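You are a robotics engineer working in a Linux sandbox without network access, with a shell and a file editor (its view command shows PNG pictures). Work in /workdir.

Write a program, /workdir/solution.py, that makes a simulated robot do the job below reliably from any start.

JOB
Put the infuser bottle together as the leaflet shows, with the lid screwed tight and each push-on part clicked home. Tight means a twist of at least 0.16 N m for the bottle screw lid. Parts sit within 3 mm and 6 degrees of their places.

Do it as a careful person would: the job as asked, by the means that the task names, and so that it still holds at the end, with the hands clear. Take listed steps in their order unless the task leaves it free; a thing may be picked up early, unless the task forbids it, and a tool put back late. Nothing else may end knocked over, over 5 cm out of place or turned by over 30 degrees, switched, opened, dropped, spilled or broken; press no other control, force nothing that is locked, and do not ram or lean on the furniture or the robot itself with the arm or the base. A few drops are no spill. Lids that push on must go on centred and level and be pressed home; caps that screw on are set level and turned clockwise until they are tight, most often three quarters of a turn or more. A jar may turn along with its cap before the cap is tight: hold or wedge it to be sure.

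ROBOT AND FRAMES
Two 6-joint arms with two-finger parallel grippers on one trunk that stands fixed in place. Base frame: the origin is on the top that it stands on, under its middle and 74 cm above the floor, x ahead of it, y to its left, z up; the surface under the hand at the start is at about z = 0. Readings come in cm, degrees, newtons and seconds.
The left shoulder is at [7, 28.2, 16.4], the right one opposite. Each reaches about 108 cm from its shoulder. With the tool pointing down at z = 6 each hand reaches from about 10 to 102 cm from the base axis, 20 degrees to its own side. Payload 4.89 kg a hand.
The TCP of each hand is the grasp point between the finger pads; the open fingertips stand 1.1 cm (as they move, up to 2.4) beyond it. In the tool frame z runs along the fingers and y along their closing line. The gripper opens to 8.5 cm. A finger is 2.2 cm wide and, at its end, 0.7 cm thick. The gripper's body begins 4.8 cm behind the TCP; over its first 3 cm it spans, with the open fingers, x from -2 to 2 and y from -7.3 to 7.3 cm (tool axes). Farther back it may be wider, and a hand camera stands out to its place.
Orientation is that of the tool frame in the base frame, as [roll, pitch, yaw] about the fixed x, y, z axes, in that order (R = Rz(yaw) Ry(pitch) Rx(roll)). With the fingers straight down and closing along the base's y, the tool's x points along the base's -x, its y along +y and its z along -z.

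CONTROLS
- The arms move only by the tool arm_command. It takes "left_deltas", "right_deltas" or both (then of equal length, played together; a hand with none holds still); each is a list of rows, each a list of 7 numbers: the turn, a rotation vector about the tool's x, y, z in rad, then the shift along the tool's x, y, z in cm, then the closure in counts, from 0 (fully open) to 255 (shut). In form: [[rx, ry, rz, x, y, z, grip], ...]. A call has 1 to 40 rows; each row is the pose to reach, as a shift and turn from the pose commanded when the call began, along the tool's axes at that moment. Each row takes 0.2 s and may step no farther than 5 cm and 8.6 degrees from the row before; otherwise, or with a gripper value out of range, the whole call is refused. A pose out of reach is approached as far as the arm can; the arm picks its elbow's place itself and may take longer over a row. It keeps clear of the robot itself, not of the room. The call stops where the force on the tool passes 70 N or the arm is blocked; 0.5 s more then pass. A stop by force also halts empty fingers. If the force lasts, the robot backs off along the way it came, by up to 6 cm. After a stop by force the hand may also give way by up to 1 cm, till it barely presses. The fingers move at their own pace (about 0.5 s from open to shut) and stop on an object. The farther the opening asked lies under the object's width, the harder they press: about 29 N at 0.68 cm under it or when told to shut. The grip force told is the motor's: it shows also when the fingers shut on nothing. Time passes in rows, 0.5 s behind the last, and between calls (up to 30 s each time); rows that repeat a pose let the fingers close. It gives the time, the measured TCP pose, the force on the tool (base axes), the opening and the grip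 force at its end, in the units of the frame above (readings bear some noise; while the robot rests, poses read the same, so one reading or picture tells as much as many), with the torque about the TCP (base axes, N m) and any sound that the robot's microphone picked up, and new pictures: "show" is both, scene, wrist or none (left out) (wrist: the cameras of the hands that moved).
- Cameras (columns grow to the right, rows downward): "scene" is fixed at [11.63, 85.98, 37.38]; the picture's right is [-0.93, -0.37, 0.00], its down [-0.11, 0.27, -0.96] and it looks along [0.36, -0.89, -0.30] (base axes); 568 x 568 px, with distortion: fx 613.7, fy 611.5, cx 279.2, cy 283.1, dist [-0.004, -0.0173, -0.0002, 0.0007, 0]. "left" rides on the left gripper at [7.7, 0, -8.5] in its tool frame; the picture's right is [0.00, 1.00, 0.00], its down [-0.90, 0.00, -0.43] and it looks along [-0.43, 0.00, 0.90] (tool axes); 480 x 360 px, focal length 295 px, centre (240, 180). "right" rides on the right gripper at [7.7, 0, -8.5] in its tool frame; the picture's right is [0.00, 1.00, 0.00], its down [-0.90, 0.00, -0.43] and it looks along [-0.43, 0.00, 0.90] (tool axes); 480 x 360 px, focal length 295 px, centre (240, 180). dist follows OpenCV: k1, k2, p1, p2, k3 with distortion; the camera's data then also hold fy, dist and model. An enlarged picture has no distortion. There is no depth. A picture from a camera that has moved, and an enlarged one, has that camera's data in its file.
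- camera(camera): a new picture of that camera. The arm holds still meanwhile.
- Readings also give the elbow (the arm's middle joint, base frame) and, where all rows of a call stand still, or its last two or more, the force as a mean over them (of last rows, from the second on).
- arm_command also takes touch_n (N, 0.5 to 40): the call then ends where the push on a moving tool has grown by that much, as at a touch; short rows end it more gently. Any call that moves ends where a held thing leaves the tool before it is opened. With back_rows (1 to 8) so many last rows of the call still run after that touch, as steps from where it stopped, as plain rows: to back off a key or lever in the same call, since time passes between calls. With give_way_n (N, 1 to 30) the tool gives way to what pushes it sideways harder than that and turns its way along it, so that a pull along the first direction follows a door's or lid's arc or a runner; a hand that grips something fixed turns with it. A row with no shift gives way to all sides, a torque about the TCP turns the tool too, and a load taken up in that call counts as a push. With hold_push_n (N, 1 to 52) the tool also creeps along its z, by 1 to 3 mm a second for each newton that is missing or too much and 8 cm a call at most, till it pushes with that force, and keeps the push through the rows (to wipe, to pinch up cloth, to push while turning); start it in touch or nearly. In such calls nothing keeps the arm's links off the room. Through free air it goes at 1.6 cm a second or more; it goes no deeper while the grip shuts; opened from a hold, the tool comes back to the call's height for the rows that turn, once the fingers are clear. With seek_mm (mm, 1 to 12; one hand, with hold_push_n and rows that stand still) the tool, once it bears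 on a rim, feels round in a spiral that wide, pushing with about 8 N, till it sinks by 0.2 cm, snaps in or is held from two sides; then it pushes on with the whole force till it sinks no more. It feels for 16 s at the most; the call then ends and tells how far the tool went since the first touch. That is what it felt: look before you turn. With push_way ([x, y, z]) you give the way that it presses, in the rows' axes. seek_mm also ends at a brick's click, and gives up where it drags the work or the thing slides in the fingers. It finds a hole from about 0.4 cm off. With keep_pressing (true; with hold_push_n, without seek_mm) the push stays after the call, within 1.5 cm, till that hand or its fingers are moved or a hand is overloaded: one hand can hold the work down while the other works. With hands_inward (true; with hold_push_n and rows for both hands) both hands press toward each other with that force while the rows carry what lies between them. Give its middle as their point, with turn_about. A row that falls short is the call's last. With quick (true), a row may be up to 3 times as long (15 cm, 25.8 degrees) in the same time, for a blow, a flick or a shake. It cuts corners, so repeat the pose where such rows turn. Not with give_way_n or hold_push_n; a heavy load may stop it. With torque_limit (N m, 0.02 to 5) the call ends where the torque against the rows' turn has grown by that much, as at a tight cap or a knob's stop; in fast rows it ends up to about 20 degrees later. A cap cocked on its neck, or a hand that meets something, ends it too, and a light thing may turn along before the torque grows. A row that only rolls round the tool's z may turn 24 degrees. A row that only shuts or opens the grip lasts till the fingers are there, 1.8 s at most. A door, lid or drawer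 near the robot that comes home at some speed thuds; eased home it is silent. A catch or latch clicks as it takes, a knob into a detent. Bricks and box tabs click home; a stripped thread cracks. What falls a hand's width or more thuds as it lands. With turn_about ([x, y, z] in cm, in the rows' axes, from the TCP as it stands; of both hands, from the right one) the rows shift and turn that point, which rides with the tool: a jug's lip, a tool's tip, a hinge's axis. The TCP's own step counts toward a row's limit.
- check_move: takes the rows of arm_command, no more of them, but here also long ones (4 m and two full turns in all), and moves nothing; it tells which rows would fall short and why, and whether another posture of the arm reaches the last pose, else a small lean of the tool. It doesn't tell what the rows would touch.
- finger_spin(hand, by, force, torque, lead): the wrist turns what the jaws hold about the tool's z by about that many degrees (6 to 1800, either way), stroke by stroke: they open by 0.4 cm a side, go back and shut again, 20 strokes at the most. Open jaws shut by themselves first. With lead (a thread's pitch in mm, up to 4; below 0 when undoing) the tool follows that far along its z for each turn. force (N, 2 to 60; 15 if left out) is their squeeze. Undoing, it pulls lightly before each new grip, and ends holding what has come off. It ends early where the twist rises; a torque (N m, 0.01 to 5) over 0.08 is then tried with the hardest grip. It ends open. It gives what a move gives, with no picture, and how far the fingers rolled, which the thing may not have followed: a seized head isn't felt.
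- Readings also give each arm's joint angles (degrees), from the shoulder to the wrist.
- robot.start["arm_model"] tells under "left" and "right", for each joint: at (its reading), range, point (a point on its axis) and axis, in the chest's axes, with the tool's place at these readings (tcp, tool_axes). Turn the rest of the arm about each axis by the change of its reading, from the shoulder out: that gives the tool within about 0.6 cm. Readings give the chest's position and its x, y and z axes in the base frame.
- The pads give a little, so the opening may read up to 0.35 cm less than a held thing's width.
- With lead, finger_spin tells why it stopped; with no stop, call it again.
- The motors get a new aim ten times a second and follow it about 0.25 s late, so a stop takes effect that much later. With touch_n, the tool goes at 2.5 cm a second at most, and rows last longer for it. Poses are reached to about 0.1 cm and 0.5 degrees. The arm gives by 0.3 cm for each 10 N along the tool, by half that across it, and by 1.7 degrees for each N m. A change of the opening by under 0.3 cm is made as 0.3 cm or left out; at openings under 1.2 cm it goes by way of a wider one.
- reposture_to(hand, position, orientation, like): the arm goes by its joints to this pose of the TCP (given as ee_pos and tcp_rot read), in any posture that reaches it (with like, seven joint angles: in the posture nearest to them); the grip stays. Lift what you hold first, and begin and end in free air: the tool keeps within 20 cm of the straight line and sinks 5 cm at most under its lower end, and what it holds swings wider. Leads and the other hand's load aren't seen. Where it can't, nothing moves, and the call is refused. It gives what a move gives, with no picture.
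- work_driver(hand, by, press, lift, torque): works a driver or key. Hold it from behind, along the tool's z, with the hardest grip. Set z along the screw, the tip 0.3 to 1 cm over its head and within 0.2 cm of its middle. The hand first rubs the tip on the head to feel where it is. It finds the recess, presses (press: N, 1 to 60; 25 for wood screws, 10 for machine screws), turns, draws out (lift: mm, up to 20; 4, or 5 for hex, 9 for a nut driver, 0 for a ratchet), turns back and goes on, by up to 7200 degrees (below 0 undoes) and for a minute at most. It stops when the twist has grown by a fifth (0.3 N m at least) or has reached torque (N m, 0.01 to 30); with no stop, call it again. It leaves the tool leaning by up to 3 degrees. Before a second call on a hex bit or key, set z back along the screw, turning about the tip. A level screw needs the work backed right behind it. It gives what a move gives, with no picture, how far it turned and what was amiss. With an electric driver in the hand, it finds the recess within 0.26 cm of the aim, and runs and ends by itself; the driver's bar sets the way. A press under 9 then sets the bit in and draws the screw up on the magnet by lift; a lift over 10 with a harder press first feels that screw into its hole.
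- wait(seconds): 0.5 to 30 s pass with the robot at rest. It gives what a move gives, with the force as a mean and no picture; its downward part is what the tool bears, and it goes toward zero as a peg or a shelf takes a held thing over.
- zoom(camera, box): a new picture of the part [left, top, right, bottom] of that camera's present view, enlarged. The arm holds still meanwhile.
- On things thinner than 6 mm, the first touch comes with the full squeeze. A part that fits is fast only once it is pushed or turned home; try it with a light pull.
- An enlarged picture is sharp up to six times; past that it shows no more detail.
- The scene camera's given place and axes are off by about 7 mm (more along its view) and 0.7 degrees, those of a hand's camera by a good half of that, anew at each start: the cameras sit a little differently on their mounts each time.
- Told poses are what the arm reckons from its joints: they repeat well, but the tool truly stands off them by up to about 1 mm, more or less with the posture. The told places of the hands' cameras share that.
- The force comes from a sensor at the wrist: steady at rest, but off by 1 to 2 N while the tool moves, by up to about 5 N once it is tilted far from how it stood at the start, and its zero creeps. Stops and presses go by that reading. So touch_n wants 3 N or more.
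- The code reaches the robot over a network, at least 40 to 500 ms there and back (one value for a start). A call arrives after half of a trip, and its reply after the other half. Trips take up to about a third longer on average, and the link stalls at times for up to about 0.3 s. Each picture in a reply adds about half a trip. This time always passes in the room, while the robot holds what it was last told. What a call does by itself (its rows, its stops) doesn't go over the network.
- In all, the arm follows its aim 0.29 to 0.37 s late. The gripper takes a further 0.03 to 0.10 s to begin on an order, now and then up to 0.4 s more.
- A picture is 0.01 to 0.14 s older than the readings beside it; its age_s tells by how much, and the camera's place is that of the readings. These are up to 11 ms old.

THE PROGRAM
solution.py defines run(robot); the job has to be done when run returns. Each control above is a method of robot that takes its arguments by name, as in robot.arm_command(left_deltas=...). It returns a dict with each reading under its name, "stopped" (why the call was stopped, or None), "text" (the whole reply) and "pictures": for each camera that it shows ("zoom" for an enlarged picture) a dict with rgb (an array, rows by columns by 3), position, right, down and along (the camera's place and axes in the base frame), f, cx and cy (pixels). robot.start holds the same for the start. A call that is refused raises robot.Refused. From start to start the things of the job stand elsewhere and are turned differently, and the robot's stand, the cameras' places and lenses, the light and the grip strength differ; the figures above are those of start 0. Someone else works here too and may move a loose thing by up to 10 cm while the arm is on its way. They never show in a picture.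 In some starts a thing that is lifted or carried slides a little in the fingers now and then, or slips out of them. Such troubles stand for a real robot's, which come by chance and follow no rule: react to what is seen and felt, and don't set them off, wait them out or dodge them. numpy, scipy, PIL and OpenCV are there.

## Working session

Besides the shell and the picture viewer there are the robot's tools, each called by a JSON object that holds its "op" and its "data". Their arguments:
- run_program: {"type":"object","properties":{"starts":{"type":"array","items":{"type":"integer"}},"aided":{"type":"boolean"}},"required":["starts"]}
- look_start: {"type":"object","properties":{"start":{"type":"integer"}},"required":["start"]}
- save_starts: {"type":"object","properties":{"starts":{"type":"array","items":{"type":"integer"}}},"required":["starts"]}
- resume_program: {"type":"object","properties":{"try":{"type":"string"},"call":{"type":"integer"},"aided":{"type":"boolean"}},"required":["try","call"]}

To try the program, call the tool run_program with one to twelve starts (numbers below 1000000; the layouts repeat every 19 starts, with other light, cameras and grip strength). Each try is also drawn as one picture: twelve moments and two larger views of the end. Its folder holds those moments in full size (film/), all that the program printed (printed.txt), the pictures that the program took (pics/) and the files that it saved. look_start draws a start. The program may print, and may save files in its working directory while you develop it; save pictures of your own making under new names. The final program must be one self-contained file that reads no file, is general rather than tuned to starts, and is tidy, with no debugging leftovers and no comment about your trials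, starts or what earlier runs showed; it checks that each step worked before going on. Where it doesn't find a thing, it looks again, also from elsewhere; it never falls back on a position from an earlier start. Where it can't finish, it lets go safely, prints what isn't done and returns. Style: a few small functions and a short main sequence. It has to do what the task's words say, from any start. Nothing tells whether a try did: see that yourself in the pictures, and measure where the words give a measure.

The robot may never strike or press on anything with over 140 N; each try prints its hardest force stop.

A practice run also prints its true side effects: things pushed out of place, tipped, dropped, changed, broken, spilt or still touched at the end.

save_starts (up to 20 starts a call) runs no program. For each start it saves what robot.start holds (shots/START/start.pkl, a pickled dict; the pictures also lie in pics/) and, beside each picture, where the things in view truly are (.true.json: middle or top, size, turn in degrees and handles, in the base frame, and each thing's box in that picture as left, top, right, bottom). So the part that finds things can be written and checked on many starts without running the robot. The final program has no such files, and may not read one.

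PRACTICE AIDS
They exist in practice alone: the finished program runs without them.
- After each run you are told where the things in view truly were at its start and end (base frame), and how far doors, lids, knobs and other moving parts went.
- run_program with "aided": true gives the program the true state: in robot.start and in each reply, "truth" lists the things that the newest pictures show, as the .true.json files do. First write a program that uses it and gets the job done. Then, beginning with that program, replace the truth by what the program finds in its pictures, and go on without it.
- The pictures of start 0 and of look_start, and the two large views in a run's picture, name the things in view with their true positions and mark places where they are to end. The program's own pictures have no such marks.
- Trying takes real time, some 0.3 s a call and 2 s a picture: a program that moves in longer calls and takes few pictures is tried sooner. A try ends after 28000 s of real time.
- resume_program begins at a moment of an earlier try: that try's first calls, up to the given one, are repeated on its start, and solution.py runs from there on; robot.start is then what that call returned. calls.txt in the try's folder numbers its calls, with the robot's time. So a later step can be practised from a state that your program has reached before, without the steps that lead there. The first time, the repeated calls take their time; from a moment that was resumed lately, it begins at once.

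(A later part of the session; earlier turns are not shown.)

```bash
cd /workdir && cat src/6_steps.py
```

```text
# ---------------------------------------------------------------- finding

RAIL_HEIGHT = 0.8
SIGHT = heading(180, 22)
NEAR_STATIONS = ((39, 33, 0), (39, 11, 0), (31, 11, -20), (33, 33, -20))
FAR_STATIONS = ((42, 52, 0), (32, 52, -15), (48, 22, 0), (30, 0, -30), (30, 22, -30))


def places(bench, part, views, close):
    """The likeliest poses of the part in the views, None among them, with scores; in doubt, it stands."""
    standing, *lying = [rest for rest in part.rests if rest[0] < 179 or part not in (SLEEVE, LOOP, RING)]
    kinds = [([standing], 1), (lying, 0.85 if close else 0.7)]
    if part in (LOOP, STRAINER, RING):
        kinds += [([(0, standing[1] + RAIL_HEIGHT)], 1), ([(25, standing[1] + 0.7 * RAIL_HEIGHT)] * close, 0.8)]
    found = [(score * weight * 0.5 ** sum(np.linalg.norm(pose.middle - decoy) < 2 for decoy in part.decoys), pose)
             for rests, weight in kinds if rests for score, pose in sightings(part, views, rests, bench.top, close)]
    taken = [other for other in bench.bottle if other.pose and part not in (BODY, SLEEVE)]
    distinct = []
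    for score, pose in best_first(found):
        if all(other.distance(pose.middle) > 0 for other in taken):
            if all(part.distance(pose.middle, other) > 0 for _, other in distinct):
                distinct.append((score, pose))
    return [(0.12 if close else 0.06, None), *distinct[:4]]


def share_out(parts, options):
    """The best-scoring poses for the parts, one or none for each, that don't put one part within another."""
    def worth(choice):
        placed = [(part, pose) for part, (_, pose) in zip(parts, choice) if pose]
        apart = all(part.distance(other.middle, pose) > 0 for (part, pose), (_, other) in permutations(placed, 2))
        return apart * sum(score for score, _ in choice)

    return [pose for _, pose in max(product(*options), key=worth)]


def identify(bench, wanted, views, close=False):
    """Finds the wanted parts in the views, among the loose ones of their colours; tells whether all are shown."""
    for colour in {part.colour for part in wanted}:
        group = [part for part in PARTS if part.colour == colour and (part in wanted or part not in bench.bottle)]
        before = [part.pose for part in group]
        for part in group:
            part.pose = None
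        poses = share_out(group, [places(bench, part, views, close) for part in group])
        for part, pose, old in zip(group, poses, before):
            ousted = old and any(other and part.distance(other.middle, old) < 0 for other in poses)
            part.pose = pose if pose or ousted or part in wanted else old
            if pose and part is BODY:
                part.pose = neck_first(pose, views)
            if pose and part is LOOP:
                part.yaw = handle_direction(views)
    return all(part.pose for part in wanted)


def look_again(bench, part, close):
    """Looks from two sides at where the part was, closely or widely; tells whether it may still be there."""
    last, arm = part.pose, bench.nearer(part.pose.middle)
    distances, size = ((17 + 1.5 * part.size, 36), 1.2 * part.size + 1.5) if close else ((42,), 0)
    arm.opening = 8.5
    stances = [(pointing(azimuth(last.axis) + yaw), distance)
               for distance, yaw in product(distances, (90, 270, 45, 225, 135, 315, 0, 180))]
    views = first(2, (bench.look(arm, last.middle, R, SIGHT, distance, size) for R, distance in stances
                      if in_sight(part, last.middle - R @ SIGHT * distance)))
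    found = views and identify(bench, [part], views, close)
    if close and views:
        part.decoys = [] if found else [*part.decoys, last.middle]
    part.pose = part.pose or last
    return found or not views


def in_sight(part, eye):
    """Whether the other parts leave most of this one in view."""
    points = part.surface(part.pose)[::99]
    return all(hidden(points, eye, other).mean() < 0.2 for other in PARTS if other.pose and other is not part)


def search(bench, part):
    """Looks for a part round about where it was, and then everywhere; tells whether it was found."""
    if part.pose and look_again(bench, part, close=False) and look_again(bench, part, close=True):
        return True
    for stations in (NEAR_STATIONS, FAR_STATIONS):
        if identify(bench, [part], bench.survey(stations)) and look_again(bench, part, close=True):
            return True
    part.pose = None
    return False


def find(bench, part):
    if not search(bench, part):
        raise Trouble(f'the {part.name} is not to be seen')


def take_stock(bench):
    """Finds the board and the parts, and how the cameras sit on the hands."""
    views = bench.survey(NEAR_STATIONS)
    bench.top = Worktop(views)
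    for part in (BOOT, BODY):
        if not identify(bench, [part], views):
            find(bench, part)
    for arm in bench.arms[::-1]:
        if not bench.calibrate(arm):
            find(bench, BOOT)
            if not bench.calibrate(arm):
                raise Trouble(f'the views of the {arm.side} camera do not agree')
    identify(bench, PARTS[1:], views)


# ---------------------------------------------------------------- handling

HANDLE_YAW = -90


class Step:
    """How a part is held and where it goes. Heights count from the part's foot, seat and rim from the boot's.

    guide: the part on the bottle that it is centred on; tips, width, aside: the usual grip, from above;
    flanks: heights for a grip that leans; rim: the height that the fingertips can't pass when it is to drop in;
    enter, squeeze, release: the fingers' openings; press: their opening for pressing on its top.
    """

    def __init__(self, part, guide, seat, tips, width, flanks=None, aside=0.0, rim=None, clicks=False,
                 enter=None, squeeze=None, release=None, press=0.0):
        self.part, self.guide, self.seat, self.tips, self.width = part, guide, seat, tips, width
        self.flanks, self.aside, self.rim, self.clicks = flanks or [part.height / 2], aside, rim, clicks
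        self.enter, self.squeeze = enter or width + 1.2, squeeze or [max(width - 1, 0)]
        self.release, self.press = release or [width + 0.8], press
        self.lean = 30 if part is LOOP else 8


STEPS = [
    Step(BODY, BOOT, seat=0.4, tips=13.4, width=4.45, flanks=[10.5, 11.3, 9, 7.5, 14.2, 5.5], clicks=True, press=3.4),
    Step(SLEEVE, BODY, seat=2.4, tips=3.7, width=0.57, aside=2.72, rim=15.4, press=5.35),
    Step(LOOP, BODY, seat=13.1, tips=0.08, width=5.6, flanks=[0.45], press=4.7),
    Step(BASKET, LOOP, seat=6.9, tips=8.85, width=3.63, flanks=[5.3, 4, 2.5], press=2.8),
    Step(STICK, BASKET, seat=7.3, tips=7.15, width=2.2, flanks=[5, 6.5, 3.5], rim=16.7,
         squeeze=[2.5, 1.75], release=[2.35]),
    Step(STOPPER, STICK, seat=14.46, tips=1.4, width=1.17, flanks=[0.68], rim=16.6, clicks=True,
         squeeze=[1.5, 0.85], release=[1.7]),
    Step(STRAINER, BASKET, seat=16.1, tips=1.05, width=0.99, flanks=[0.66], clicks=True),
    Step(RING, STRAINER, seat=15.7, tips=0.15, width=1.95, rim=16.9, enter=1.25, squeeze=[1.95], release=[1.3],
         press=4.05),
    Step(LID, STRAINER, seat=13.9, tips=2.3, width=5.55, press=3.0),
    Step(SPOUT, LID, seat=18.0, tips=1.4, width=1.41, flanks=[2.3], clicks=True),
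    Step(CAP, SPOUT, seat=18.86, tips=1.3, width=2.3, clicks=True),
]


def resting(part):
    """The part's pose, mended if it was seen a little within or over the top, the board or the rails."""
    gap = min(part.surface(part.pose)[:, 2].min() - np.cumsum([0, BOARD_TOP, RAIL_HEIGHT]), key=abs)
    return part.pose.moved(np.eye(3), -UP * gap * (1 if gap < 0 else 0.5 if gap < 0.2 else 0))


class Grasp:
    """A way to take a part where it is: by the hand's yaw against the part, its lean, and a height on the part."""

    def __init__(self, step, yaw, lean, height):
        part, pose = step.part, resting(step.part)
        self.style, self.usual, self.tolerance = (yaw, lean, height), pose.tilt < 25 and abs(lean) < step.lean, 0.25
        R = pointing(yaw + (azimuth(-pose.axis) if 25 <= pose.tilt < 165 else part.yaw), lean)
        if pose.tilt < 25 and abs(lean) < 5:
            R = pose.frame @ R
            self.width, self.enter, self.squeeze = step.width, step.enter, step.squeeze
            tips = part.at(step.tips, pose) + R[:, 1] * step.aside
        else:
            point, surface = part.at(height, pose), part.surface(pose)
            self.width = part.girth(height)
            self.tolerance += 2 * part.radius - self.width
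            self.squeeze = [self.width - (0.5 if part.size < 2 else 1)]
            if abs(R[:, 1] @ pose.axis) > 0.1 and pose.tilt >= 25 or part in (RING, SLEEVE):
                across = (surface - point) @ R[:, 1]
                point = point + R[:, 1] * (across.min() + across.max()) / 2
                self.width, self.tolerance, self.squeeze = np.ptp(across), np.ptp(across) - 0.2, [0]
            self.enter, room = self.width + 1.1, point[2] - surface[:, 2].min() - 0.1
            sine, cosine = abs(R[2, 0]) + 1e-6, -R[2, 2]
            depth = min(0.15 * self.width + 0.08 if self.squeeze[0] else 2, room / (sine + cosine))
            raised = max(0, 1.1 - (room - depth * cosine) / sine)
            tips = point + R[:, 2] * depth + R[:, 0] * np.sign(R[2, 0]) * raised
        self.p, self.R = tips - R[:, 2] * fingertip(min(self.width, 8.5)), R
        self.above = self.p + R[:, 2] * min(((part.surface(pose) - self.p) @ R[:, 2]).min() - 5, -3)
        self.held = pose.moved(R.T, -self.p @ R)


def landings(part, held, width):
    """Ways to set down a part that is so held with the hand clear of the top, the most upright first.

    Each is the part's tilt, the upward direction in the tool's frame, and the height of the part's middle.
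    """
    balls, surface = hand_balls(width), part.surface(held)
    pivot, fingers = unit([0, 1, 0] - held.axis * held.axis[1]), balls[:, 3] < 1
    tilts = [*part.tipping * np.array([0, 0.3, 0.6, 0.75]), *(tilt for tilt, _ in part.rests[1:])]
    for tilt, side in product(tilts, (1, -1)):
        up = turn(pivot * side * np.radians(tilt)) @ held.axis
        heights = balls[:, :3] @ up - balls[:, 3]
        floor = min(heights[fingers].min(), (surface @ up).min()) - 0.1
        if up[2] < -0.1 and heights[~fingers].min() - floor > 0.9 and (surface @ up).min() - floor < 0.6:
            yield tilt, up, held.middle @ up - floor


def grasp_kinds(step):
    """Lists of ways to take the part as it lies, from the best kind to the last resort."""
    part, tilt = step.part, step.part.pose.tilt
    if tilt < 25:
        yaws = [yaw for yaw in range(0, 360, 15) if part is not LOOP or abs(wrapped(2 * yaw)) <= 90]
        for slant in (0, 4, 15, 25, 35, 45):
            yield [Grasp(step, yaw, lean, step.flanks[0]) for yaw, lean in product(yaws, {slant, -slant})]
        return
    yaws, leans = range(0, 360, 30), (0, 12, -12, 25, -25, 35, -35, 45, -45, 54, -54, 62, -62)
    square = [Grasp(step, *style) for style in product((0, 180) if tilt < 165 else yaws, leans, step.flanks)]
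    ends = [next(landings(part, grasp.held, grasp.width), [180])[0] for grasp in square]
    for low, high in ((0, part.tipping), (part.tipping, tilt - 20), (max(part.tipping, tilt - 20), 181)):
        yield [grasp for grasp, end in zip(square, ends) if low <= end < high]
    askew = [Grasp(step, yaw, lean, part.height / 2) for yaw, lean in product(yaws, leans[:9])]
    yield [grasp for grasp in askew if grasp.enter < 8.5]


def weigh(bench, step, arm, grasp):
    """How good a grasp is with this arm, mostly by the room that it leaves; None if it leaves none."""
    part, height = step.part, grasp.style[2]
    stops = [arm.inverse(p, grasp.R) for p in np.linspace(grasp.p, grasp.above, 3)]
    if part is LOOP and grasp.usual:
        stops.append(arm.inverse(BODY.at(22), turn(UP * np.radians(HANDLE_YAW - part.yaw)) @ grasp.R))
    room = min(bench.clearance(arm, joints, grasp.enter, [part], alone=True) for joints in stops)
    if room < 0.05:
        return None
    strain = np.abs(stops[0] - [25, 15, 115, 130, 90, 0]).max() / 60
    drawback = abs(grasp.held.tilt - 135) / 10 + 0.4 * abs(height - step.flanks[0]) if part.pose.tilt >= 25 else 0
    across = max(0, -arm.sign * grasp.p[1]) / 10
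    return 4 * min(room, 1.5) - strain - drawback - across + 0.3 * bench.random.random(), arm, grasp


def plan_grasp(bench, step):
    """The best arm and grasp to take the part with."""
    refused = Counter()
    for grasps in grasp_kinds(step):
        options = filter(None, (weigh(bench, step, arm, grasp) for arm, grasp in product(bench.arms, grasps)))
        for _, arm, grasp in best_first(options):
            if refused[arm, grasp.style[1]] < 6:
                bench.park(bench.other(arm))
                arm.opening = grasp.enter
                poses = bench.route(arm, grasp.above, grasp.R)
                if poses and arm.allows(poses + [(grasp.p + grasp.R[:, 2] * 0.3, grasp.R)]):
                    return arm, grasp
                refused[arm, grasp.style[1]] += 1
    raise Trouble(f'no hand can get at the {step.part.name}')


def make_sure(bench, part):
    """Looks closely at a part that does not stand, and at the stopper, which from afar looks like the spout."""
    doubtful = part.pose and (part.pose.tilt > 5 or part is STOPPER) and not on_bottle(part)
    if not part.pose or doubtful and not look_again(bench, part, close=True):
        find(bench, part)


def on_bottle(part):
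    return np.linalg.norm((part.pose.middle - BOOT.pose.middle)[:2]) < BOOT.radius


def approach(bench, step):
    """Brings a hand over the part and sees exactly where the part is; returns the arm and the way to take it."""
    part = step.part
    make_sure(bench, part)
    for _ in range(4):
        arm, grasp = plan_grasp(bench, step)
        expected, views = part.pose, bench.look_round(arm, part, grasp.above, grasp.R, 1)
        refit(part, views, loosely(0.4, 0.3, 6), loosely(0.6, 0.8, 6))
        if fit(part, views[-1:], loosely(0.03, 0.03, 0.3)) < 0.2:
            part.pose = expected
            find(bench, part)
        elif np.linalg.norm(part.pose.middle - expected.middle) < 1.2 and angle(part.pose.axis, expected.axis) < 12:
            fit(part, views, loosely(0.1, 0.1, 2))
            if part.pose.tilt < 4:
                part.pose = Pose(part.pose.middle)
                fit(part, views, loosely(0.1, 0.1, 0))
            return arm, Grasp(step, *grasp.style)
    raise Trouble(f'the {part.name} is not where it seemed to be')


def pick(arm, part, grasp):
    """Closes the hand on the part and lifts it."""
    arm.go(grasp.above + grasp.R[:, 2] * 2, grasp.R)
    if arm.feel(grasp.p, 0.4) < 0.25:
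        arm.go(grasp.p, grasp.R)
        arm.grip(*grasp.squeeze)
        if abs(arm.width - grasp.width) < grasp.tolerance:
            arm.loose = grasp.enter
            arm.hold(part)
            arm.lift(4)
            return
        arm.grip(grasp.enter)
    arm.go(grasp.above, grasp.R)
< truncated lines 293-396 >
...eros(len(shifts))
    for view, part in product(views, {BOOT, SLEEVE, LOOP, STRAINER, LID} & {*bench.bottle}):
        points = part.surface(part.pose)[::41]
        for other in bench.bottle:
            points = points[~hidden(points, view.eye, other) | (other is BODY)]
        if len(points):
            found = sample(view.mask(part.colour), view.project(points[:, None] + shifts))
            votes += (found - 0.3).sum(axis=0) * view.shows(part.pose.middle + shifts)
    for other in (SLEEVE, BASKET, LID):
        if other.pose and other not in bench.bottle:
            votes[other.distance(BOOT.pose.middle + shifts) < BOOT.radius] = 0
    far = np.linalg.norm(shifts, axis=1) > 0.9
    if votes[far].max() > max(1.15 * votes[~far].max(), 0):
        move_bottle(bench, shifts[np.argmax(votes)])


def carry_over(bench, arm, step):
    """Brings the held part over the bottle, upright and centred."""
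    part, seat, options = step.part, seat_of(step), []
    lift = UP * (bottle_top(bench) + 2.2 - part.at(0, seat)[2])
    for yaw in [HANDLE_YAW - part.yaw] if part is LOOP else range(-180, 180, 15):
        p, R = placing(arm, seat, yaw)
        joints = arm.inverse(p + lift, R)
        if bench.clearance(arm, joints, arm.width) > 0.5:
            options.append((abs(joints[5] - (150 * arm.sign if part is LID else arm.joints[5])), p + lift, R))
    if not options:
        raise Trouble(f'there is no room over the bottle for the {part.name}')
    _, p, R = min(options, key=lambda option: option[0])
    locate_bottle(bench, step.guide, bench.look_round(arm, step.guide, p, R, 2))
    view = check_load(arm)
    if angle(-arm.R[:, 2], part.pose.axis) > step.lean:
        raise Trouble(f'the {part.name} has turned in the fingers')
    amiss = wrapped(HANDLE_YAW - handle_direction([view])) if part is LOOP else 0
    p, R = placing(arm, seat_of(step), amiss if abs(amiss) < 20 else 0)
    arm.go(p + lift - UP * 1.2, R)


def sinks_in(arm, step, target, R, tolerance):
    """Feels the held part down till the tool is at the target; if it catches higher up, lifts it off again."""
    arm.go(np.array([*target[:2], arm.p[2]]), R)
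    arm.feel(target - UP * (0 if step.part is STICK else 0.15), 0.15)
    if step.part is LID and arm.p[2] > target[2] + tolerance:
        arm.stay(8, hold_push_n=6, seek_mm=3)
    if arm.p[2] > target[2] + tolerance:
        arm.lift(0.9)
        return False
    if step.rim:
        arm.go(np.array([*target[:2], arm.p[2] + 0.03]), R)
    return True


def lower(arm, step):
    """Lowers the held part into its place; if it catches, tries a little aside, and last where it went deepest."""
    start, R, tried = arm.p, arm.R, []
    end = placing(arm, seat_of(step))[0] + UP * (0.8 if step.part is LID else 0)
    if step.rim:
        end[2] = BOARD_TOP + step.rim + fingertip(arm.width)
    for distance, yaw in [(0, 0), *product([0.08], range(0, 360, 90)), *product([0.16], range(30, 390, 60))]:
        if sinks_in(arm, step, end + distance * heading(yaw), R, 0.32):
            return
        tried.append([*(end + distance * heading(yaw))[:2], arm.p[2]])
    deepest = np.mean([spot for spot in tried if spot[2] < np.min(tried, axis=0)[2] + 0.1], axis=0)
    if not sinks_in(arm, step, np.array([*deepest[:2], end[2]]), R, 0.5):
        arm.go(start + UP, R)
        raise Trouble(f'the {step.part.name} does not go in')


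def push(arm, forces):
    """Presses harder and harder until something clicks."""
    clicks = arm.clicks
    for force in forces:
        arm.stay(8, hold_push_n=force, push_way=(-arm.R[2]).tolist())
        if arm.clicks > clicks:
            return


def touch_top(arm, step, aside=0.0, yaw=0.0):
    """Sets the fingertips on the part's top; tells whether it is there."""
    top = step.part.at(step.part.height, seat_of(step)) + UP * fingertip(step.press) + aside
    R = turn(UP * np.radians(yaw)) @ swing(arm.R[:, 2], -UP) @ arm.R
    arm.go(np.array([*arm.p[:2], max(top[2] + 3, arm.p[2])]), arm.R)
    arm.grip(step.press)
    arm.go(np.array([*top[:2], arm.p[2]]), R)
    return arm.feel(top - UP * 0.5, 0.15) > 0.1


def press(bench, arm, step):
    if touch_top(arm, step):
        push(arm, (14, 22, 30, 36) if step.clicks else (8,))


def press_round(arm, step):
    """Presses the seal ring down all round; tells whether it was met at its right height everywhere."""
    misses = []
    for yaw in np.copysign([0, 60, 60], arm.roll):
        touch_top(arm, step, yaw=yaw)
        misses.append(arm.p[2] - fingertip(arm.width) - RING.at(RING.height, seat_of(step))[2])
        if misses[-1] > 0.15:
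            stroke_outward(arm, step)
        if misses[-1] > -0.3:
            arm.stay(8, hold_push_n=8)
    return -0.3 < min(misses) and max(misses) <= 0.15


def stroke_outward(arm, step):
    """Sets the fingertips on the strainer and spreads them over its edge, where the seal ring hangs."""
    arm.lift(2)
    arm.grip(2.8)
    arm.feel(arm.p - UP * 3, 0.15)
    for arm.opening in (2.8, 3.4, step.press):
        arm.stay(5, hold_push_n=8)


def centre_stick(bench, arm, step):
    """Shifts the ice stick to the middle of the basket, twisting it to and fro so that it slides and doesn't tip."""
    shift = (BASKET.pose.middle - (STICK.pose or BASKET.pose).middle) * [1, 1, 0]
    if touch_top(arm, step, -shift / 2):
        arm.stay(4, hold_push_n=4)
        axis = UP * (1 if arm.roll > 0 else -1)
        arm.follow([(arm.p + shift * k, turn(axis * (1.5 - abs(3 * k - 1.5))) @ arm.R)
                    for k in np.linspace(0, 1, 25)[1:]], hold_push_n=4)


def reach_round(bench, arm, point, lean, spot, way):
    """Leans the open hand toward the bottle, where a way (in, down) takes this spot of the tool to the point."""
    for yaw in (135, 125, 145, 155, 115, 170, 100, 190, 80):
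        R = pointing(180 - yaw * arm.sign, -lean)
        p = point - R @ spot
        start = p - R[:, 2] * way[0] + UP * way[1]
        if bench.clearance(arm, arm.inverse(p, R), arm.opening, [*bench.bottle, SLEEVE]) > 0.5:
            if bench.travel(arm, start, R):
                return p
    raise Trouble(f'the {arm.side} hand has no room beside the bottle')


def stroke_down(bench, arm, step):
    """Strokes the sleeve down the body with the lower corners of the fingers."""
    arm.grip(step.press)
    top = SLEEVE.at(SLEEVE.height, seat_of(step))
    arm.feel(reach_round(bench, arm, top, 55, [-1.1, 0, fingertip(step.press)], (0, 11)), 0.5, force=15)
    arm.grip(8.5)
    arm.back_off(7)


def hold_bottle(bench, arm):
    """Grips the bottle from the side, between the sleeve and the loop."""
    arm.opening = 8.5
    p = reach_round(bench, arm, BODY.at(9.1), 84, [0, 0, 0], (8, 0))
    arm.steadying = True
    if arm.feel(p, 0.4) < 0.3:
        arm.grip(6.5, 5.8, 5.3, 4.0)
    if abs(arm.width - 5.15) > 0.3:
        raise Trouble('the bottle could not be held')


def release_bottle(arm):
    arm.grip(5.0, 5.6, 8.5)
    arm.back_off(8)
    arm.steadying = False


def twist(arm, degrees, step, **options):
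    """Turns the hand clockwise about the lid's axis."""
    axis = LID.pose.middle
    turns = [turn(-UP * a) for a in np.radians(np.linspace(0, degrees, int(abs(degrees) / step) + 2)[1:])]
    return arm.follow([(axis + T @ (arm.p - axis), T @ arm.R) for T in turns], **options)


def screw_tight(arm, step):
    """Turns the lid, a wrist's sweep at a time and slowly once it is snug, until it takes 0.25 N m."""
    arm.stay(4, hold_push_n=6)
    slack = arm.moment[2]
    for _ in range(40):
        if arm.roll > 164:
            let_go(arm, 6.6)
            twist(arm, -165 - arm.roll, 8)
            arm.grip(*step.squeeze)
            arm.hold(LID)
            arm.stay(4, hold_push_n=6)
        elif arm.stopped or arm.moment[2] - slack > 0.12:
            twist(arm, 4, 2, hold_push_n=6)
        else:
            twist(arm, min(120, 168 - arm.roll), 8, hold_push_n=6, torque_limit=0.15)
        if arm.moment[2] - slack > 0.25:
            if LID.pose.middle[2] < seat_of(step).middle[2] + 0.35:
                return
            break
    arm.read(arm.robot.finger_spin(hand=arm.side, by=-900, force=25, lead=-4))
    arm.grip(*step.squeeze)
    arm.lift(4)
    raise Trouble('the lid does not screw down tight')


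def rise_clear(bench, arm, step):
    arm.lift(max(bottle_top(bench), BOARD_TOP + step.seat + step.part.height) + 5.5 - arm.p[2])


def is_seated(bench, arm, step):
    """Looks whether the part sits in its place; it keeps the pose in which it is seen on the bottle."""
    part = step.part
    part.pose = seat = seat_of(step)
    rise_clear(bench, arm, step)
    arm.opening = 8.5
    over = np.array([*seat.middle[:2], arm.p[2]]), swing(arm.R[:, 2], -UP) @ arm.R
    views = bench.look_round(arm, part, *over, 0 if part is SLEEVE else 1)
    if refit(part, views, loosely(0.2, 0.2, 3), loosely(0.1, 0.2, 6), loosely(0.3, 1, 6), rise=0.6) < 0.17:
        part.pose = None
        return False
    if part is LOOP:
        part.yaw = handle_direction([arm.view(seat.middle, 6.5)])
    miss = part.pose.middle - seat.middle
    if part is STICK and abs(miss[2]) < 0.4:
        return stick_is_centred(bench, step, views)
    return abs(miss[2]) < 0.25 and np.linalg.norm(miss) < 0.7 and part.pose.tilt < 5


def stick_is_centred(bench, step, views):
    locate_bottle(bench, BASKET, views)
    STICK.pose = seat = seat_of(step)
    for doubt in (0.2, 0.06):
        fit(STICK, views, loosely(doubt, 0.05, 0))
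    return np.linalg.norm((STICK.pose.middle - seat.middle)[:2]) < 0.14


def settle(bench, arm, step, clicks):
    """Tells whether the part is home: heard to click, or felt or seen in its place, after pressing if need be."""
    if step.part is RING:
        return any(press_round(arm, step) for _ in range(4))
    for presses in range(3):
        if presses:
            {SLEEVE: stroke_down, STICK: centre_stick}.get(step.part, press)(bench, arm, step)
        if arm.clicks > clicks or (presses or not step.clicks) and is_seated(bench, arm, step):
            return True
    return False


def mount(bench, step):
    """Puts the part on the bottle, or else somewhere better to take it from; tells whether it is on."""
    part, (arm, grasp) = step.part, approach(bench, step)
    pick(arm, part, grasp)
    if not grasp.usual:
        put_down(bench, arm)
        return False
    if part is LID:
        bench.park(arm)
        hold_bottle(bench, bench.other(arm))
    carry_over(bench, arm, step)
    clicks = arm.clicks
    lower(arm, step)
    if part is LID:
        screw_tight(arm, step)
    elif step.clicks and not step.rim and arm.clicks == clicks:
        push(arm, (14, 22))
    let_go(arm, *step.release)
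    if part is not LID and not settle(bench, arm, step, clicks):
        raise Trouble(f'the {part.name} does not sit right')
    rise_clear(bench, arm, step)
    free_hands(bench)
    return True


def free_hands(bench):
    for arm in bench.arms:
        if arm.steadying:
            release_bottle(arm)
    for arm in bench.arms:
        if arm.load:
            put_down(bench, arm)


def look_on_bottle(bench, step):
    """Looks for the part on top of the bottle; unless it shows there askew or aside, it may be in its place."""
    part, seat, rise = step.part, seat_of(step), bottle_top(bench) - BOARD_TOP
    arm = bench.nearer(seat.middle)
    views = first(2, (bench.look(arm, BOOT.at(rise + 1), pointing(yaw), SIGHT, 24, part.size + 3)
                      for yaw in (90, -90, 0, 45, -45)))
    rests = [*((tilt, height + rise) for tilt, height in part.rests), (0, seat.middle[2] - BOARD_TOP)]
    part.pose = best_first([(0.15, seat), *sightings(part, views, rests, bench.top, True)])[0][1]


def recover(bench, step):
    """Frees the hands and looks anew where everything is; tells whether the part is in its place after all."""
    part = step.part
    free_hands(bench)
    views = bench.survey(NEAR_STATIONS)
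    find_bottle(bench, views)
    identify(bench, PARTS[len(bench.bottle):], views)
    if not search(bench, part):
        look_on_bottle(bench, step)
    if part.pose.tilt > 15 or np.linalg.norm((part.pose.middle - seat_of(step).middle)[:2]) > 0.7:
        return False
    arm = bench.nearer(BOOT.pose.middle)
    if not bench.travel(arm, BOOT.at(32), pointing(0)):
        raise Trouble(f'the {arm.side} arm has no clear way to the bottle')
    seated = settle(bench, arm, step, arm.clicks)
    rise_clear(bench, arm, step)
    return seated


def complete(bench, step):
    """Keeps at a step until its part is on the bottle."""
    action = mount
    for _ in range(20):
        try:
            if action(bench, step):
                seat = seat_of(step)
                step.part.pose = Pose([*(step.part.pose or seat).middle[:2], seat.middle[2]])
                bench.bottle.append(step.part)
                return
            action = mount
        except Trouble as trouble:
            print(trouble)
            action = recover
    raise Trouble(f'the {step.part.name} could not be fitted')


def see_handle(bench, arm):
    """Looks by how much the carry loop's handle is turned from where it should stand."""
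    arm.opening, middle = 8.5, LOOP.pose.middle + heading(LOOP.yaw) + UP
    views = first(2, (bench.look(arm, middle, pointing(yaw), heading(180, 12), 30, 6.5)
                      for yaw in (0, 90, -90, 45, -45)))
    locate_bottle(bench, LID, views)
    LOOP.pose = Pose([*LID.pose.middle[:2], LOOP.pose.middle[2]])
    LOOP.yaw = handle_direction(views)
    return wrapped(LOOP.yaw - HANDLE_YAW)


def align_handle(bench):
    """Leads the carry loop's handle back between the fingers if it has turned along with the lid."""
    for _ in range(6):
        arm = bench.nearer(handle_pose().middle)
        amiss = see_handle(bench, arm)
        if abs(amiss) < 3.5:
            return
        arm.opening, R = 4.2, pointing(LOOP.yaw + 180)
        p = handle_pose().middle + heading(LOOP.yaw) * 0.5 + UP * (fingertip(2.7) - 0.3)
        if bench.travel(arm, p + UP * 10, R):
            if arm.feel(p, 0.4) < 0.3:
                arm.grip(2.7)
                twist(arm, np.clip(amiss + np.sign(amiss), -45, 45), 3)
                arm.grip(4.2)
            arm.lift(10)
    raise Trouble('the handle of the carry loop does not stand as the leaflet shows')


def withdraw(bench):
    """Lets go of everything and takes both hands away."""
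    for action, subject in ((free_hands, bench), *((bench.park, arm) for arm in bench.arms)):
        try:
            action(subject)
        except Trouble as trouble:
            print(trouble)


def run(robot):
    bench = Bench(robot)
    try:
        take_stock(bench)
        for step in STEPS:
            complete(bench, step)
        align_handle(bench)
        print('the bottle is assembled')
    except Trouble as trouble:
        print(f'{trouble}; not fitted:', ', '.join(part.name for part in PARTS if part not in bench.bottle) or 'none')
    withdraw(bench)
```

```bash
cd /workdir && sed -n 290,400p src/6_steps.py
```

```text
            return
        arm.grip(grasp.enter)
    arm.go(grasp.above, grasp.R)
    raise Trouble(f'the fingers missed the {part.name}')


def check_load(arm):
    """Sees how the part sits in the fingers, where it may have slid, and returns the view."""
    part, pose, (x, y, z) = arm.load, arm.load.pose, arm.R.T
    view = arm.view(pose.middle, 6 if part is LOOP else part.size + 1)
    pivot = np.cross(y, pose.middle - arm.p - z * (fingertip(arm.width) - 0.4))
    doubt = np.array([[*0.06 * x, 0, 0, 0], [*0.05 * y, 0, 0, 0], [*0.15 * z, 0, 0, 0], [*0.03 * pivot, *0.03 * y]])
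    scales = np.array([[1, 1, 1, 1], [1, 1, 4, 1], [4, 1, 4, 4]])
    score, seen = refit(part, [view], *(doubt * scales[..., None])), part.pose
    if score < 0.15 and part is RING and arm.opening > 1:
        arm.lose_load()
    slid = np.linalg.norm((seen.middle - pose.middle) / [0.2, 0.2, 0.12]) > 1 or angle(seen.axis, pose.axis) > 2.5
    part.pose = seen if slid and score > 0.15 else pose
    arm.hold(part)
    return view


def placing(arm, pose, yaw=0.0):
    """The tool's pose that puts the held part in that pose, turned by yaw from how the hand stands."""
    R = turn(UP * np.radians(yaw)) @ swing(arm.load.pose.axis, pose.axis) @ arm.R
    return pose.middle - R @ arm.held.middle, R


def free_spots(bench, part):
    """Places on the board with room round them and not too close to the robot, the nearer ones first."""
    x, y = np.meshgrid(np.arange(-11, 9, 2), np.arange(-33, 34, 3))
    spots = np.column_stack([x.ravel(), y.ravel(), 0 * x.ravel()]) + [*bench.top.centre, BOARD_TOP]
    gaps = [other.distance(spots) - 3 - 5 * (other is BOOT) for other in PARTS if other.pose and other is not part]
    gaps += [np.linalg.norm((spots - arm.points[0])[:, :2], axis=1) - 25 for arm in bench.arms]
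    room = np.min(gaps + [cdist(spots, bench.top.fittings).min(axis=1), spots[:, 0] - 24], axis=0) - part.radius
    return spots[np.argsort(np.linalg.norm(spots - part.pose.middle, axis=1) / 10 - np.minimum(room, 4))][:12]


def put_down(bench, arm):
    """Sets the held part on a free spot of the board: upright, or else with its top pointing away from the bottle."""
    bench.park(bench.other(arm))
    lowest = (arm.hand(arm.p, arm.R, arm.width) @ [0, 0, 1, -1]).min()
    ways = [*landings(arm.load, arm.held, arm.width), (None, arm.R[2], arm.load.pose.middle[2] - lowest + 0.1)]
    for (_, up, rise), spot in product(ways, free_spots(bench, arm.load)):
        options, outward = [], np.sign(spot[1] - BOOT.pose.middle[1])
        for yaw in np.radians(range(0, 360, 20)):
            R = turn(UP * yaw) @ swing(arm.R @ up, UP) @ arm.R
            p = spot + UP * rise - R @ arm.held.middle
            room = min(bench.clearance(arm, arm.inverse(p + shift, R), arm.loose) for shift in (UP, -5 * R[:, 2]))
            if room > 1:
                options.append((min(room, 4) + 3 * outward * R[1] @ arm.held.axis, p, R))
        for _, p, R in best_first(options)[:2]:
            if bench.travel(arm, p + UP * 1.5, R):
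                return set_down(arm, arm.held.moved(R, p))
    raise Trouble(f'there is no room to put the {arm.load.name} down')


def set_down(arm, pose):
    """Lowers the held part till it touches in this pose, and eases the fingers off it."""
    part = arm.load
    check_load(arm)
    p, R = placing(arm, pose)
    arm.go(p + UP * 0.8, R)
    arm.feel(p - UP * 0.6, 0.1)
    let_go(arm, *arm.width + np.sign(arm.loose - arm.width) * np.array([-0.1, 0.3]), arm.loose)
    arm.back_off(min(part.height, 4) + 2)
    if part is LOOP:
        part.yaw = handle_direction([arm.view(part.pose.middle, 6.5)])


def let_go(arm, *openings):
    arm.load = None
    arm.grip(*openings)


# ---------------------------------------------------------------- assembling


def seat_of(step):
    """The pose that the part has on the bottle."""
    return Pose([*step.guide.pose.middle[:2], BOARD_TOP + step.seat + step.part.height / 2])


def bottle_top(bench):
    return max(part.at(part.height)[2] for part in bench.bottle)


def move_bottle(bench, shift):
    for part in bench.bottle:
        part.pose = Pose(part.pose.middle + shift * [1, 1, 0])


def locate_bottle(bench, guide, views):
    """Sees exactly where the bottle stands, by one of its parts."""
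    before = guide.pose
    refit(guide, views, loosely(0.12, 0.05, 0), loosely(0.5, 0.05, 0))
    score = fit(guide, views, loosely(0.06, 0.05, 0))
    seen, guide.pose = guide.pose, before
    if score < 0.2:
        raise Trouble('the bottle is not where it was')
    move_bottle(bench, seen.middle - before.middle)


def find_bottle(bench, views):
    """Finds the bottle in wide views, in case it was moved: where its parts' colours fill their surfaces best."""
    shifts = np.array([(x, y, 0) for x, y in product(np.arange(-32, 33) * 0.4, repeat=2)])
    votes = np.zeros(len(shifts))
    for view, part in product(views, {BOOT, SLEEVE, LOOP, STRAINER, LID} & {*bench.bottle}):
        points = part.surface(part.pose)[::41]
        for other in bench.bottle:
            points = points[~hidden(points, view.eye, other) | (other is BODY)]
```

```bash
cd /workdir && cat src/1_kit.py src/2_sight.py
```

```text
"""Assembles the infuser bottle. Lengths are in cm, angles in degrees, forces in N."""
from collections import Counter
from itertools import islice, permutations, product

import cv2
import numpy as np
from scipy.ndimage import gaussian_filter1d
from scipy.optimize import least_squares
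from scipy.spatial import ConvexHull
from scipy.spatial.distance import cdist
from scipy.spatial.transform import Rotation

UP = np.array([0.0, 0.0, 1.0])
BOARD_TOP = 0.9


class Trouble(Exception):
    """A step did not work out."""


def first(count, results):
    """The first so many results that are not empty."""
    return list(islice(filter(None, results), count))


def best_first(scored):
    return sorted(scored, key=lambda item: -item[0])


def unit(v):
    return v / np.linalg.norm(v, axis=-1, keepdims=True)


def turn(vector):
    return cv2.Rodrigues(np.array(vector, float))[0]


def rotation_vector(R):
    return Rotation.from_matrix(R).as_rotvec()


def angle(a, b):
    return np.degrees(np.arccos(np.clip(a @ b, -1, 1)))


def swing(a, b):
    """The shortest rotation that takes direction a to direction b."""
    normal = np.cross(a, b) + [1e-9, 0, 0]
    return turn(unit(normal) * np.radians(angle(a, b)))


def heading(yaw, tilt=90.0):
    yaw, tilt = np.radians([yaw, tilt])
    return np.array([np.cos(yaw) * np.sin(tilt), np.sin(yaw) * np.sin(tilt), np.cos(tilt)])


def azimuth(v):
    return np.degrees(np.arctan2(v[1], v[0]))


def wrapped(degrees):
    return (degrees + 180) % 360 - 180


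def pointing(yaw, lean=0.0):
    """Tool axes with the fingers down, then leaning toward the direction yaw. At no lean the camera is behind."""
    return Rotation.from_euler('ZY', [yaw, 180 - lean], degrees=True).as_matrix()


class Pose:
    """Where a round part is: its middle and the direction from its foot to its top."""

    def __init__(self, middle, axis=UP):
        self.middle, self.axis = np.array(middle, float), unit(np.array(axis, float))
        self.frame = swing(UP, self.axis)
        self.tilt = angle(UP, self.axis)

    def moved(self, R, shift):
        return Pose(R @ self.middle + shift, R @ self.axis)


class Part:
    """A solid of revolution, given by its cross-section as (radius, height) corners."""

    def __init__(self, name, colour, *corners):
        self.name, self.colour = name, colour
        self.radius, self.height = np.max(corners, axis=0)
        self.section = np.array(corners, float) - [0, self.height / 2]
        self.size = np.hypot(self.radius, self.height / 2)
        self.solid = np.zeros((int(self.height * 50) + 4, int(self.radius * 50) + 3), np.uint8)
        cv2.fillPoly(self.solid, [np.int32(np.round(np.array(corners) * 50 + [0, 1]))], 1)
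        self.solid = cv2.erode(self.solid, np.ones((3, 3)))
        self.sides = list(zip(self.section, np.roll(self.section, -1, axis=0)))
        self.grain = self.size / 24
        self.skin = np.vstack([circle(r, z, self.grain)[0] for a, b in self.sides
                               for r, z in np.linspace(a, b, int(np.linalg.norm(b - a) / self.grain) + 2)])
        rows, columns = np.nonzero(self.solid)
        balance = np.average(rows, weights=columns) / 50
        self.tipping = np.degrees(np.arctan2(self.section[:2, 0].max(), balance))
        self.rests = rests(self.section, [0, balance - self.height / 2])
        self.pose, self.yaw, self.decoys = None, 0.0, []

    def contains(self, points):
        local = (points - self.pose.middle) @ self.pose.frame
        r, z = np.hypot(local[..., 0], local[..., 1]), local[..., 2] + self.height / 2
        rows, columns = self.solid.shape
        return self.solid[np.clip(z * 50 + 1.5, 0, rows - 1).astype(int),
                          np.minimum(r * 50 + 0.5, columns - 1).astype(int)] > 0

    def distance(self, points, pose=None):
        """How far the points are from the cylinder that encloses the part."""
        pose = pose or self.pose
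        x, y, z = ((points - pose.middle) @ pose.frame).T
        return outside(np.hypot(x, y) - self.radius, np.abs(z) - self.height / 2)

    def girth(self, height):
        return np.nonzero(self.solid[int(height * 50) + 1])[0].max() / 25 + 0.04

    def surface(self, pose):
        return self.skin @ pose.frame.T + pose.middle

    def at(self, height, pose=None):
        """The point of its axis that lies so far from its foot."""
        pose = pose or self.pose
        return pose.middle + pose.axis * (height - self.height / 2)


def rests(section, balance):
    """How a part with this section and point of balance can lie on a flat top, as (tilt, height of its middle)."""
    outline = np.vstack([section, section * [-1, 1]])
    hull = ConvexHull(outline)
    return sorted((np.degrees(np.arccos(-nz)), -offset)
                  for (nr, nz, offset), (a, b) in zip(hull.equations, outline[hull.simplices])
                  if nr > -1e-6 and min((balance - a) @ unit(b - a), (balance - b) @ unit(a - b)) > -0.11 * offset)


def circle(radius, z, spacing):
    """Points round the z axis, and their outward directions."""
    a = np.linspace(0, 2 * np.pi, int(2 * np.pi * radius / spacing) + 1, endpoint=False)
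    outward = np.column_stack([np.cos(a), np.sin(a), 0 * a])
    return outward * radius + UP * z, outward


def outside(*gaps):
    """Distance from a box-like solid, given how far a point lies beyond each of its faces."""
    gaps = np.array(gaps)
    return np.linalg.norm(np.maximum(gaps, 0), axis=0) + np.minimum(gaps.max(axis=0), 0)


BOOT = Part('boot', 'purple', (0, 0), (2.9, 0), (2.98, .1), (2.98, 2.36), (2.78, 2.36), (2.62, 2.22), (2.62, .4),
            (0, .4))
BODY = Part('body', 'pink', (0, 0), (2.5, 0), (2.6, .1), (2.6, 12.72), (2.18, 12.72), (2.18, 15), (1.97, 15),
            (1.97, 12.5), (2.33, 12.5), (2.33, .4), (0, .4))
SLEEVE = Part('sleeve', 'green', (2.65, 0), (2.96, 0), (2.96, 4.96), (2.65, 4.96))
LOOP = Part('carry loop', 'purple', (2.29, 0), (2.8, 0), (2.8, .6), (2.39, .6), (2.29, .5))
BASKET = Part('basket', 'green', (0, 0), (1.7, 0), (1.8, .15), (1.8, 8.48), (2.2, 8.48), (2.2, 8.76), (1.83, 8.76),
              (1.83, 9.7), (1.65, 9.7), (1.54, 9.58), (1.54, .43), (0, .43))
STICK = Part('ice stick', 'blue', (0, 0), (1, 0), (1.1, .15), (1.1, 7.68), (.88, 7.68), (.79, 7.6), (.79, 7.02),
             (0, 7.02))
STOPPER = Part('stopper', 'white', (0, 0), (.62, 0), (.73, .1), (.73, .56), (1.1, .56), (1.1, .79), (.6, .79),
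               (.6, 1.88), (.5, 1.99), (0, 1.99))
STRAINER = Part('strainer', 'orange', (1.25, 0), (1.45, 0), (1.45, .56), (1.85, .56), (1.85, .76), (.5, .76),
                (.5, 1.61), (.4, 1.71), (0, 1.71), (0, .5), (1.25, .5))
RING = Part('seal ring', 'white', (1.89, 0), (2.22, 0), (2.22, .47), (1.97, .47), (1.89, .4))
LID = Part('lid', 'purple', (2.33, 0), (2.76, 0), (2.76, 4.69), (.7, 4.69), (.58, 4.58), (.58, 4.03), (1.92, 4.03),
           (1.92, 2.44), (2.33, 2.44))
SPOUT = Part('spout', 'white', (.34, 0), (.55, 0), (.55, .64), (1.15, .64), (1.15, .86), (.72, .86), (.72, 2.62),
             (.66, 2.69), (.34, 2.69))
CAP = Part('cap', 'green', (.75, 0), (1.15, 0), (1.15, 2.07), (.95, 2.28), (0, 2.28), (0, 1.8), (.75, 1.8))
PARTS = [BOOT, BODY, SLEEVE, LOOP, BASKET, STICK, STOPPER, STRAINER, RING, LID, SPOUT, CAP]
HANDLE = Part('handle', 'purple', (0, 0), (1.45, 0), (1.45, .8), (0, .8))


def handle_pose():
    """Where the handle of the carry loop is."""
    return LOOP.pose.moved(np.eye(3), LOOP.pose.frame @ heading(LOOP.yaw) * 4.35)


# ---------------------------------------------------------------- seeing

HUES = {'green': (60, 150), 'blue': (185, 235), 'purple': (250, 300), 'orange': (5, 34), 'wood': (15, 50)}


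class View:
    """A picture from a hand's camera, with the hand as it stood."""

    def __init__(self, arm, picture):
        self.arm, self.p, self.R, self.width = arm, arm.p, arm.R, arm.width
        self.f, self.centre = picture['f'], np.array([picture['cx'], picture['cy']]) - 0.5
        self.log = np.log(cv2.GaussianBlur(np.float32(picture['rgb']), (0, 0), 0.7) + 8)
        chroma = self.log - self.log[..., 1:2]
        grey = (np.abs(chroma).max(axis=2) < 0.25) & (self.log[..., 1] > 4.2)
        if grey.mean() > 0.1:
            self.log -= np.median(chroma[grey], axis=0)
        self.masks = {}

    @property
    def eye(self):
        return self.p + self.R @ self.arm.eye

    def project(self, points):
        local = (points - self.eye) @ self.R @ self.arm.lens
        return self.centre + self.f * local[..., :2] / np.maximum(local[..., 2:], 0.1)

    def scale(self, point):
        """Pixels to the centimetre at that point."""
        return self.f / max((point - self.eye) @ self.R @ self.arm.lens[:, 2], 1)

    def ground(self, pixel, z):
        """The point at height z that the pixel shows."""
        ray = self.R @ self.arm.lens @ [*(pixel - self.centre), self.f]
        return self.eye + ray * (z - self.eye[2]) / min(ray[2], -1e-3)

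    def shows(self, points):
        """Which points lie within the picture and not behind the fingers."""
        pixels = self.project(points)
        within = ((pixels > 1) & (pixels < np.array(self.log.shape[1::-1]) - 2)).all(axis=1)
        local = (points - self.p) @ self.R
        ray = self.arm.eye - local
        share = (np.linspace(-1.2, 1.2, 7)[:, None] - local[:, 0]) / (ray[:, 0] + 1e-9)
        _, y, z = (local + share[..., None] * ray).T
        back, out = fingertip(self.width) - z, np.abs(y) - self.width / 2
        finger = (back > -0.08) & (out > -0.08) & (out < np.interp(back, [0.3, 0.6, 3, 5], [0.8, 1.5, 1.6, 4]))
        return within & ~(((finger | (z < -4.5) & (np.abs(y) < 7)) & (share.T > 0) & (share.T < 1)).any(axis=1))

    def hides(self, points, part):
        """Which points lie behind the part; if it is held, it has moved with the hand since."""
        eye = self.eye
        if part is self.arm.load:
            points, eye = ((x - self.p) @ self.R @ self.arm.R.T + self.arm.p for x in (points, eye))
        return hidden(points, eye, part)

    def mask(self, colour):
        """The pixels that have this colour."""
        if colour not in self.masks:
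            red, green, blue = cv2.split(self.log)
            hue, strength, _ = cv2.split(cv2.cvtColor(np.exp(self.log) / 255, cv2.COLOR_RGB2HSV))
            if colour == 'pink':
                found = ((red + blue) / 2 - green > 0.045) & (strength < 0.4) & (green > 3.9)
            elif colour == 'grey':
                found = (strength < 0.2) & (green > 3.7)
            elif colour == 'white':
                small = cv2.resize(np.uint8(self.log * 40), None, fx=60 / self.f, fy=60 / self.f)
                around = cv2.resize(cv2.medianBlur(small, 13), green.shape[::-1]) / 40
                found = (strength < 0.25) & (blue - around[..., 2] > 0.14)
            else:
                low, high = HUES[colour]
                found = (hue > low) & (hue < high) & (strength > (0.68 if colour == 'orange' else 0.3))
            self.masks[colour] = np.float32(found)
        return self.masks[colour]


def fingertip(width):
    """How far the fingertips stand beyond the TCP at this opening."""
    return np.sqrt(5.715 ** 2 - (width / 2 - 0.6) ** 2) - 3.265


def sample(image, pixels):
    return cv2.remap(image, np.float32(pixels), None, cv2.INTER_LINEAR, borderMode=cv2.BORDER_REPLICATE)


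def hidden(points, eye, part):
    """Which points the part hides from the eye."""
    rays = unit(eye - points)
    nearest = ((part.pose.middle - points) * rays).sum(axis=1)
    miss = np.linalg.norm(points + rays * nearest[:, None] - part.pose.middle, axis=1)
    result = (miss < part.size) & (nearest > -part.size)
    steps = np.maximum(nearest[result, None] + np.arange(-part.size, part.size, 0.1), 0.05)
    result[result] = part.contains(points[result, None] + rays[result, None] * steps[..., None]).any(axis=1)
    return result


def edges(part, view):
    """Points on the edges and outlines of the part that the view shows, their directions and weights."""
    eye = (view.eye - part.pose.middle) @ part.pose.frame
    normals = unit(np.array([[b[1] - a[1], a[0] - b[0]] for a, b in part.sides]))
    pieces = []
    for (a, b), normal, before in zip(part.sides, normals, np.roll(normals, 1, axis=0)):
        if a[0] > 0:
            points, outward = circle(*a, part.grain)
            facing = sum(((outward * n[0] + UP * n[1]) * (eye - points)).sum(axis=1) > 0 for n in (normal, before))
            pieces.append((points, np.cross(UP, outward), np.array([0, 1, 0.4])[facing]))
        cosine = (normal @ a - normal[1] * eye[2]) / max(normal[0] * np.hypot(*eye[:2]), 1e-6)
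        if normal[0] > 0.1 and abs(cosine) < 1:
            line = np.linspace(a, b, int(np.linalg.norm(b - a) / part.grain) + 3)[1:-1]
            for side in (-1, 1):
                outward = heading(azimuth(eye) + side * np.degrees(np.arccos(cosine)))
                plane = np.array([outward, UP])
                pieces.append((line @ plane, np.tile(unit(b - a) @ plane, (len(line), 1)), np.ones(len(line))))
    points, tangents, weights = (np.concatenate(column) for column in zip(*pieces))
    points, tangents = points @ part.pose.frame.T + part.pose.middle, tangents @ part.pose.frame.T
    keep = (weights > 0) & view.shows(points)
    for other in PARTS:
        if other.pose and (other is part or other is not BODY):
            keep[keep] = ~view.hides(points[keep], other)
    return points[keep], tangents[keep], weights[keep]


def evidence(part, view, reach):
    """Across each expected edge: how much the picture looks like one, and how a pose change moves it."""
    points, tangents, weights = edges(part, view)
    if len(points) < 20:
        return None
    scale = view.scale(part.pose.middle)
    pixels = view.project(points)
    along = unit(view.project(points + 0.01 * tangents) - pixels)
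    across = along[:, ::-1] * [-1, 1]
    gradient = np.stack([((view.project(points + 0.01 * e) - pixels) * across).sum(axis=1) * 100 / scale
                         for e in np.eye(3)], axis=1)
    motion = np.hstack([gradient, np.cross(points - part.pose.middle, gradient)])
    step = reach / 30 * scale
    spots = pixels[:, None] + across[:, None] * np.arange(-30, 31)[:, None] * step
    blur = max(0.8, step)
    image, offset = cv2.GaussianBlur(view.log, (0, 0), blur), across[:, None] * blur * 1.5
    contrast = np.linalg.norm(sample(image, spots + offset) - sample(image, spots - offset), axis=2)
    strength = contrast ** 2 / (contrast ** 2 + (0.085 if part is BODY else 0.12) ** 2)
    peaks = contrast >= cv2.dilate(contrast, np.ones((1, 2 * int(blur / step) + 1)))
    if part.colour != 'pink':
        mask = view.mask('grey' if part.colour == 'white' else part.colour)
        strength *= np.maximum(sample(mask, spots + offset * 1.5), sample(mask, spots - offset * 1.5))
    return strength * peaks, motion, weights / weights.sum(), np.full(len(points), 1 / scale)


def fit(part, views, doubt):
    """Moves the part's pose onto the edges in the views and returns the share of them that is found.

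    The rows of doubt are the shifts and turns (rad) by which the pose may be off.
    """
    doubt = np.array(doubt, float)
    start, change = part.pose, np.zeros(len(doubt))
    spread = np.linalg.norm(doubt * np.repeat([1, part.size], 3), axis=1).max()
    draws = np.random.default_rng(0).normal(size=(900, len(doubt)))
    draws[0] = 0
    for share in (1, 0.5, 0.2, 0.08, 0):
        reach = max(2.5 * spread * share, 0.25)
        tables = [table for table in (evidence(part, view, reach) for view in views) if table]
        if not tables:
            part.pose = start
            return 0.0
        peaks, motion, weights, pixel = (np.concatenate(column) for column in zip(*tables))
        motion, offsets = motion @ doubt.T, np.linspace(-reach, reach, 61)
        step = np.zeros(len(doubt))
        if spread * share > 0.03:
            near = cv2.GaussianBlur(peaks, (15, 1), 2.5)[::3]
            columns = np.clip(draws * share @ motion[::3].T / reach * 30 + 30.5, 0, 60).astype(int)
            votes = np.minimum(near[np.arange(len(near)), columns], 0.16) @ weights[::3]
            step = draws[np.argmax(votes * (1 - 0.01 * ((change + draws * share) ** 2).sum(axis=1)))] * share
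        for width in np.geomspace(reach / 8, reach / 16, 6):
            width = np.maximum(width, 0.8 * pixel)[:, None]
            match = peaks * np.exp(-0.5 * ((offsets - (motion @ step)[:, None]) / width) ** 2)
            found = match.max(axis=1)
            target = match @ offsets / (match.sum(axis=1) + 1e-9)
            weighted = motion.T * weights * found * 10 / width[:, 0] ** 2
            step = np.linalg.solve(weighted @ motion + np.eye(len(doubt)), weighted @ target - change)
        change += step
        part.pose = Pose(start.middle + change @ doubt[:, :3], turn(change @ doubt[:, 3:]) @ start.axis)
    return found @ weights / len(tables)


def refit(part, views, *doubts, rise=0.0):
    """Fits the part once for each doubt, each time from so much higher, and keeps the best, earlier ones first."""
    start, results = part.pose, []
    for rank, doubt in enumerate(doubts):
        part.pose = start.moved(np.eye(3), UP * rise * rank)
        score = fit(part, views, doubt)
        results.append((score * 0.83 ** rank, score, part.pose))
    _, score, part.pose = best_first(results)[0]
    return score


def loosely(side, height, tilt):
    """Doubt about a pose: to the sides, in height and in its direction."""
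    return np.diag([side, side, height, *np.radians([tilt] * 3)])


def fit_mount(arm, views):
    """Finds how the camera sits on the hand from views of the boot on the board; tells whether they agree."""
    guess, sightings = BOOT.pose, []
    for view in views:
        BOOT.pose = guess
        if fit(BOOT, [view], loosely(0.5, 0.5, 0)) > 0.3:
            sightings.append((view, (BOOT.pose.middle - view.eye) @ view.R @ arm.lens))

    def misses(x):
        middle, result = np.array([*x[6:], BOARD_TOP + BOOT.height / 2]), [x[:3] / 0.4, x[3:6] / 0.01]
        for view, seen in sightings:
            miss = ((middle - view.p) @ view.R - arm.eye - x[:3]) @ arm.lens @ turn(x[3:6]) - seen
            result.append((miss - 0.75 * unit(seen) * (miss @ unit(seen))) / 0.025)
        return np.concatenate(result)

    best = least_squares(misses, [0] * 6 + [*guess.middle[:2]], loss='soft_l1', x_scale='jac')
    BOOT.pose = Pose([*best.x[6:], BOARD_TOP + BOOT.height / 2])
    arm.eye, arm.lens = arm.eye + best.x[:3], arm.lens @ turn(best.x[3:6])
    return len(sightings) >= 4 and np.abs(best.fun).max() < 5
```

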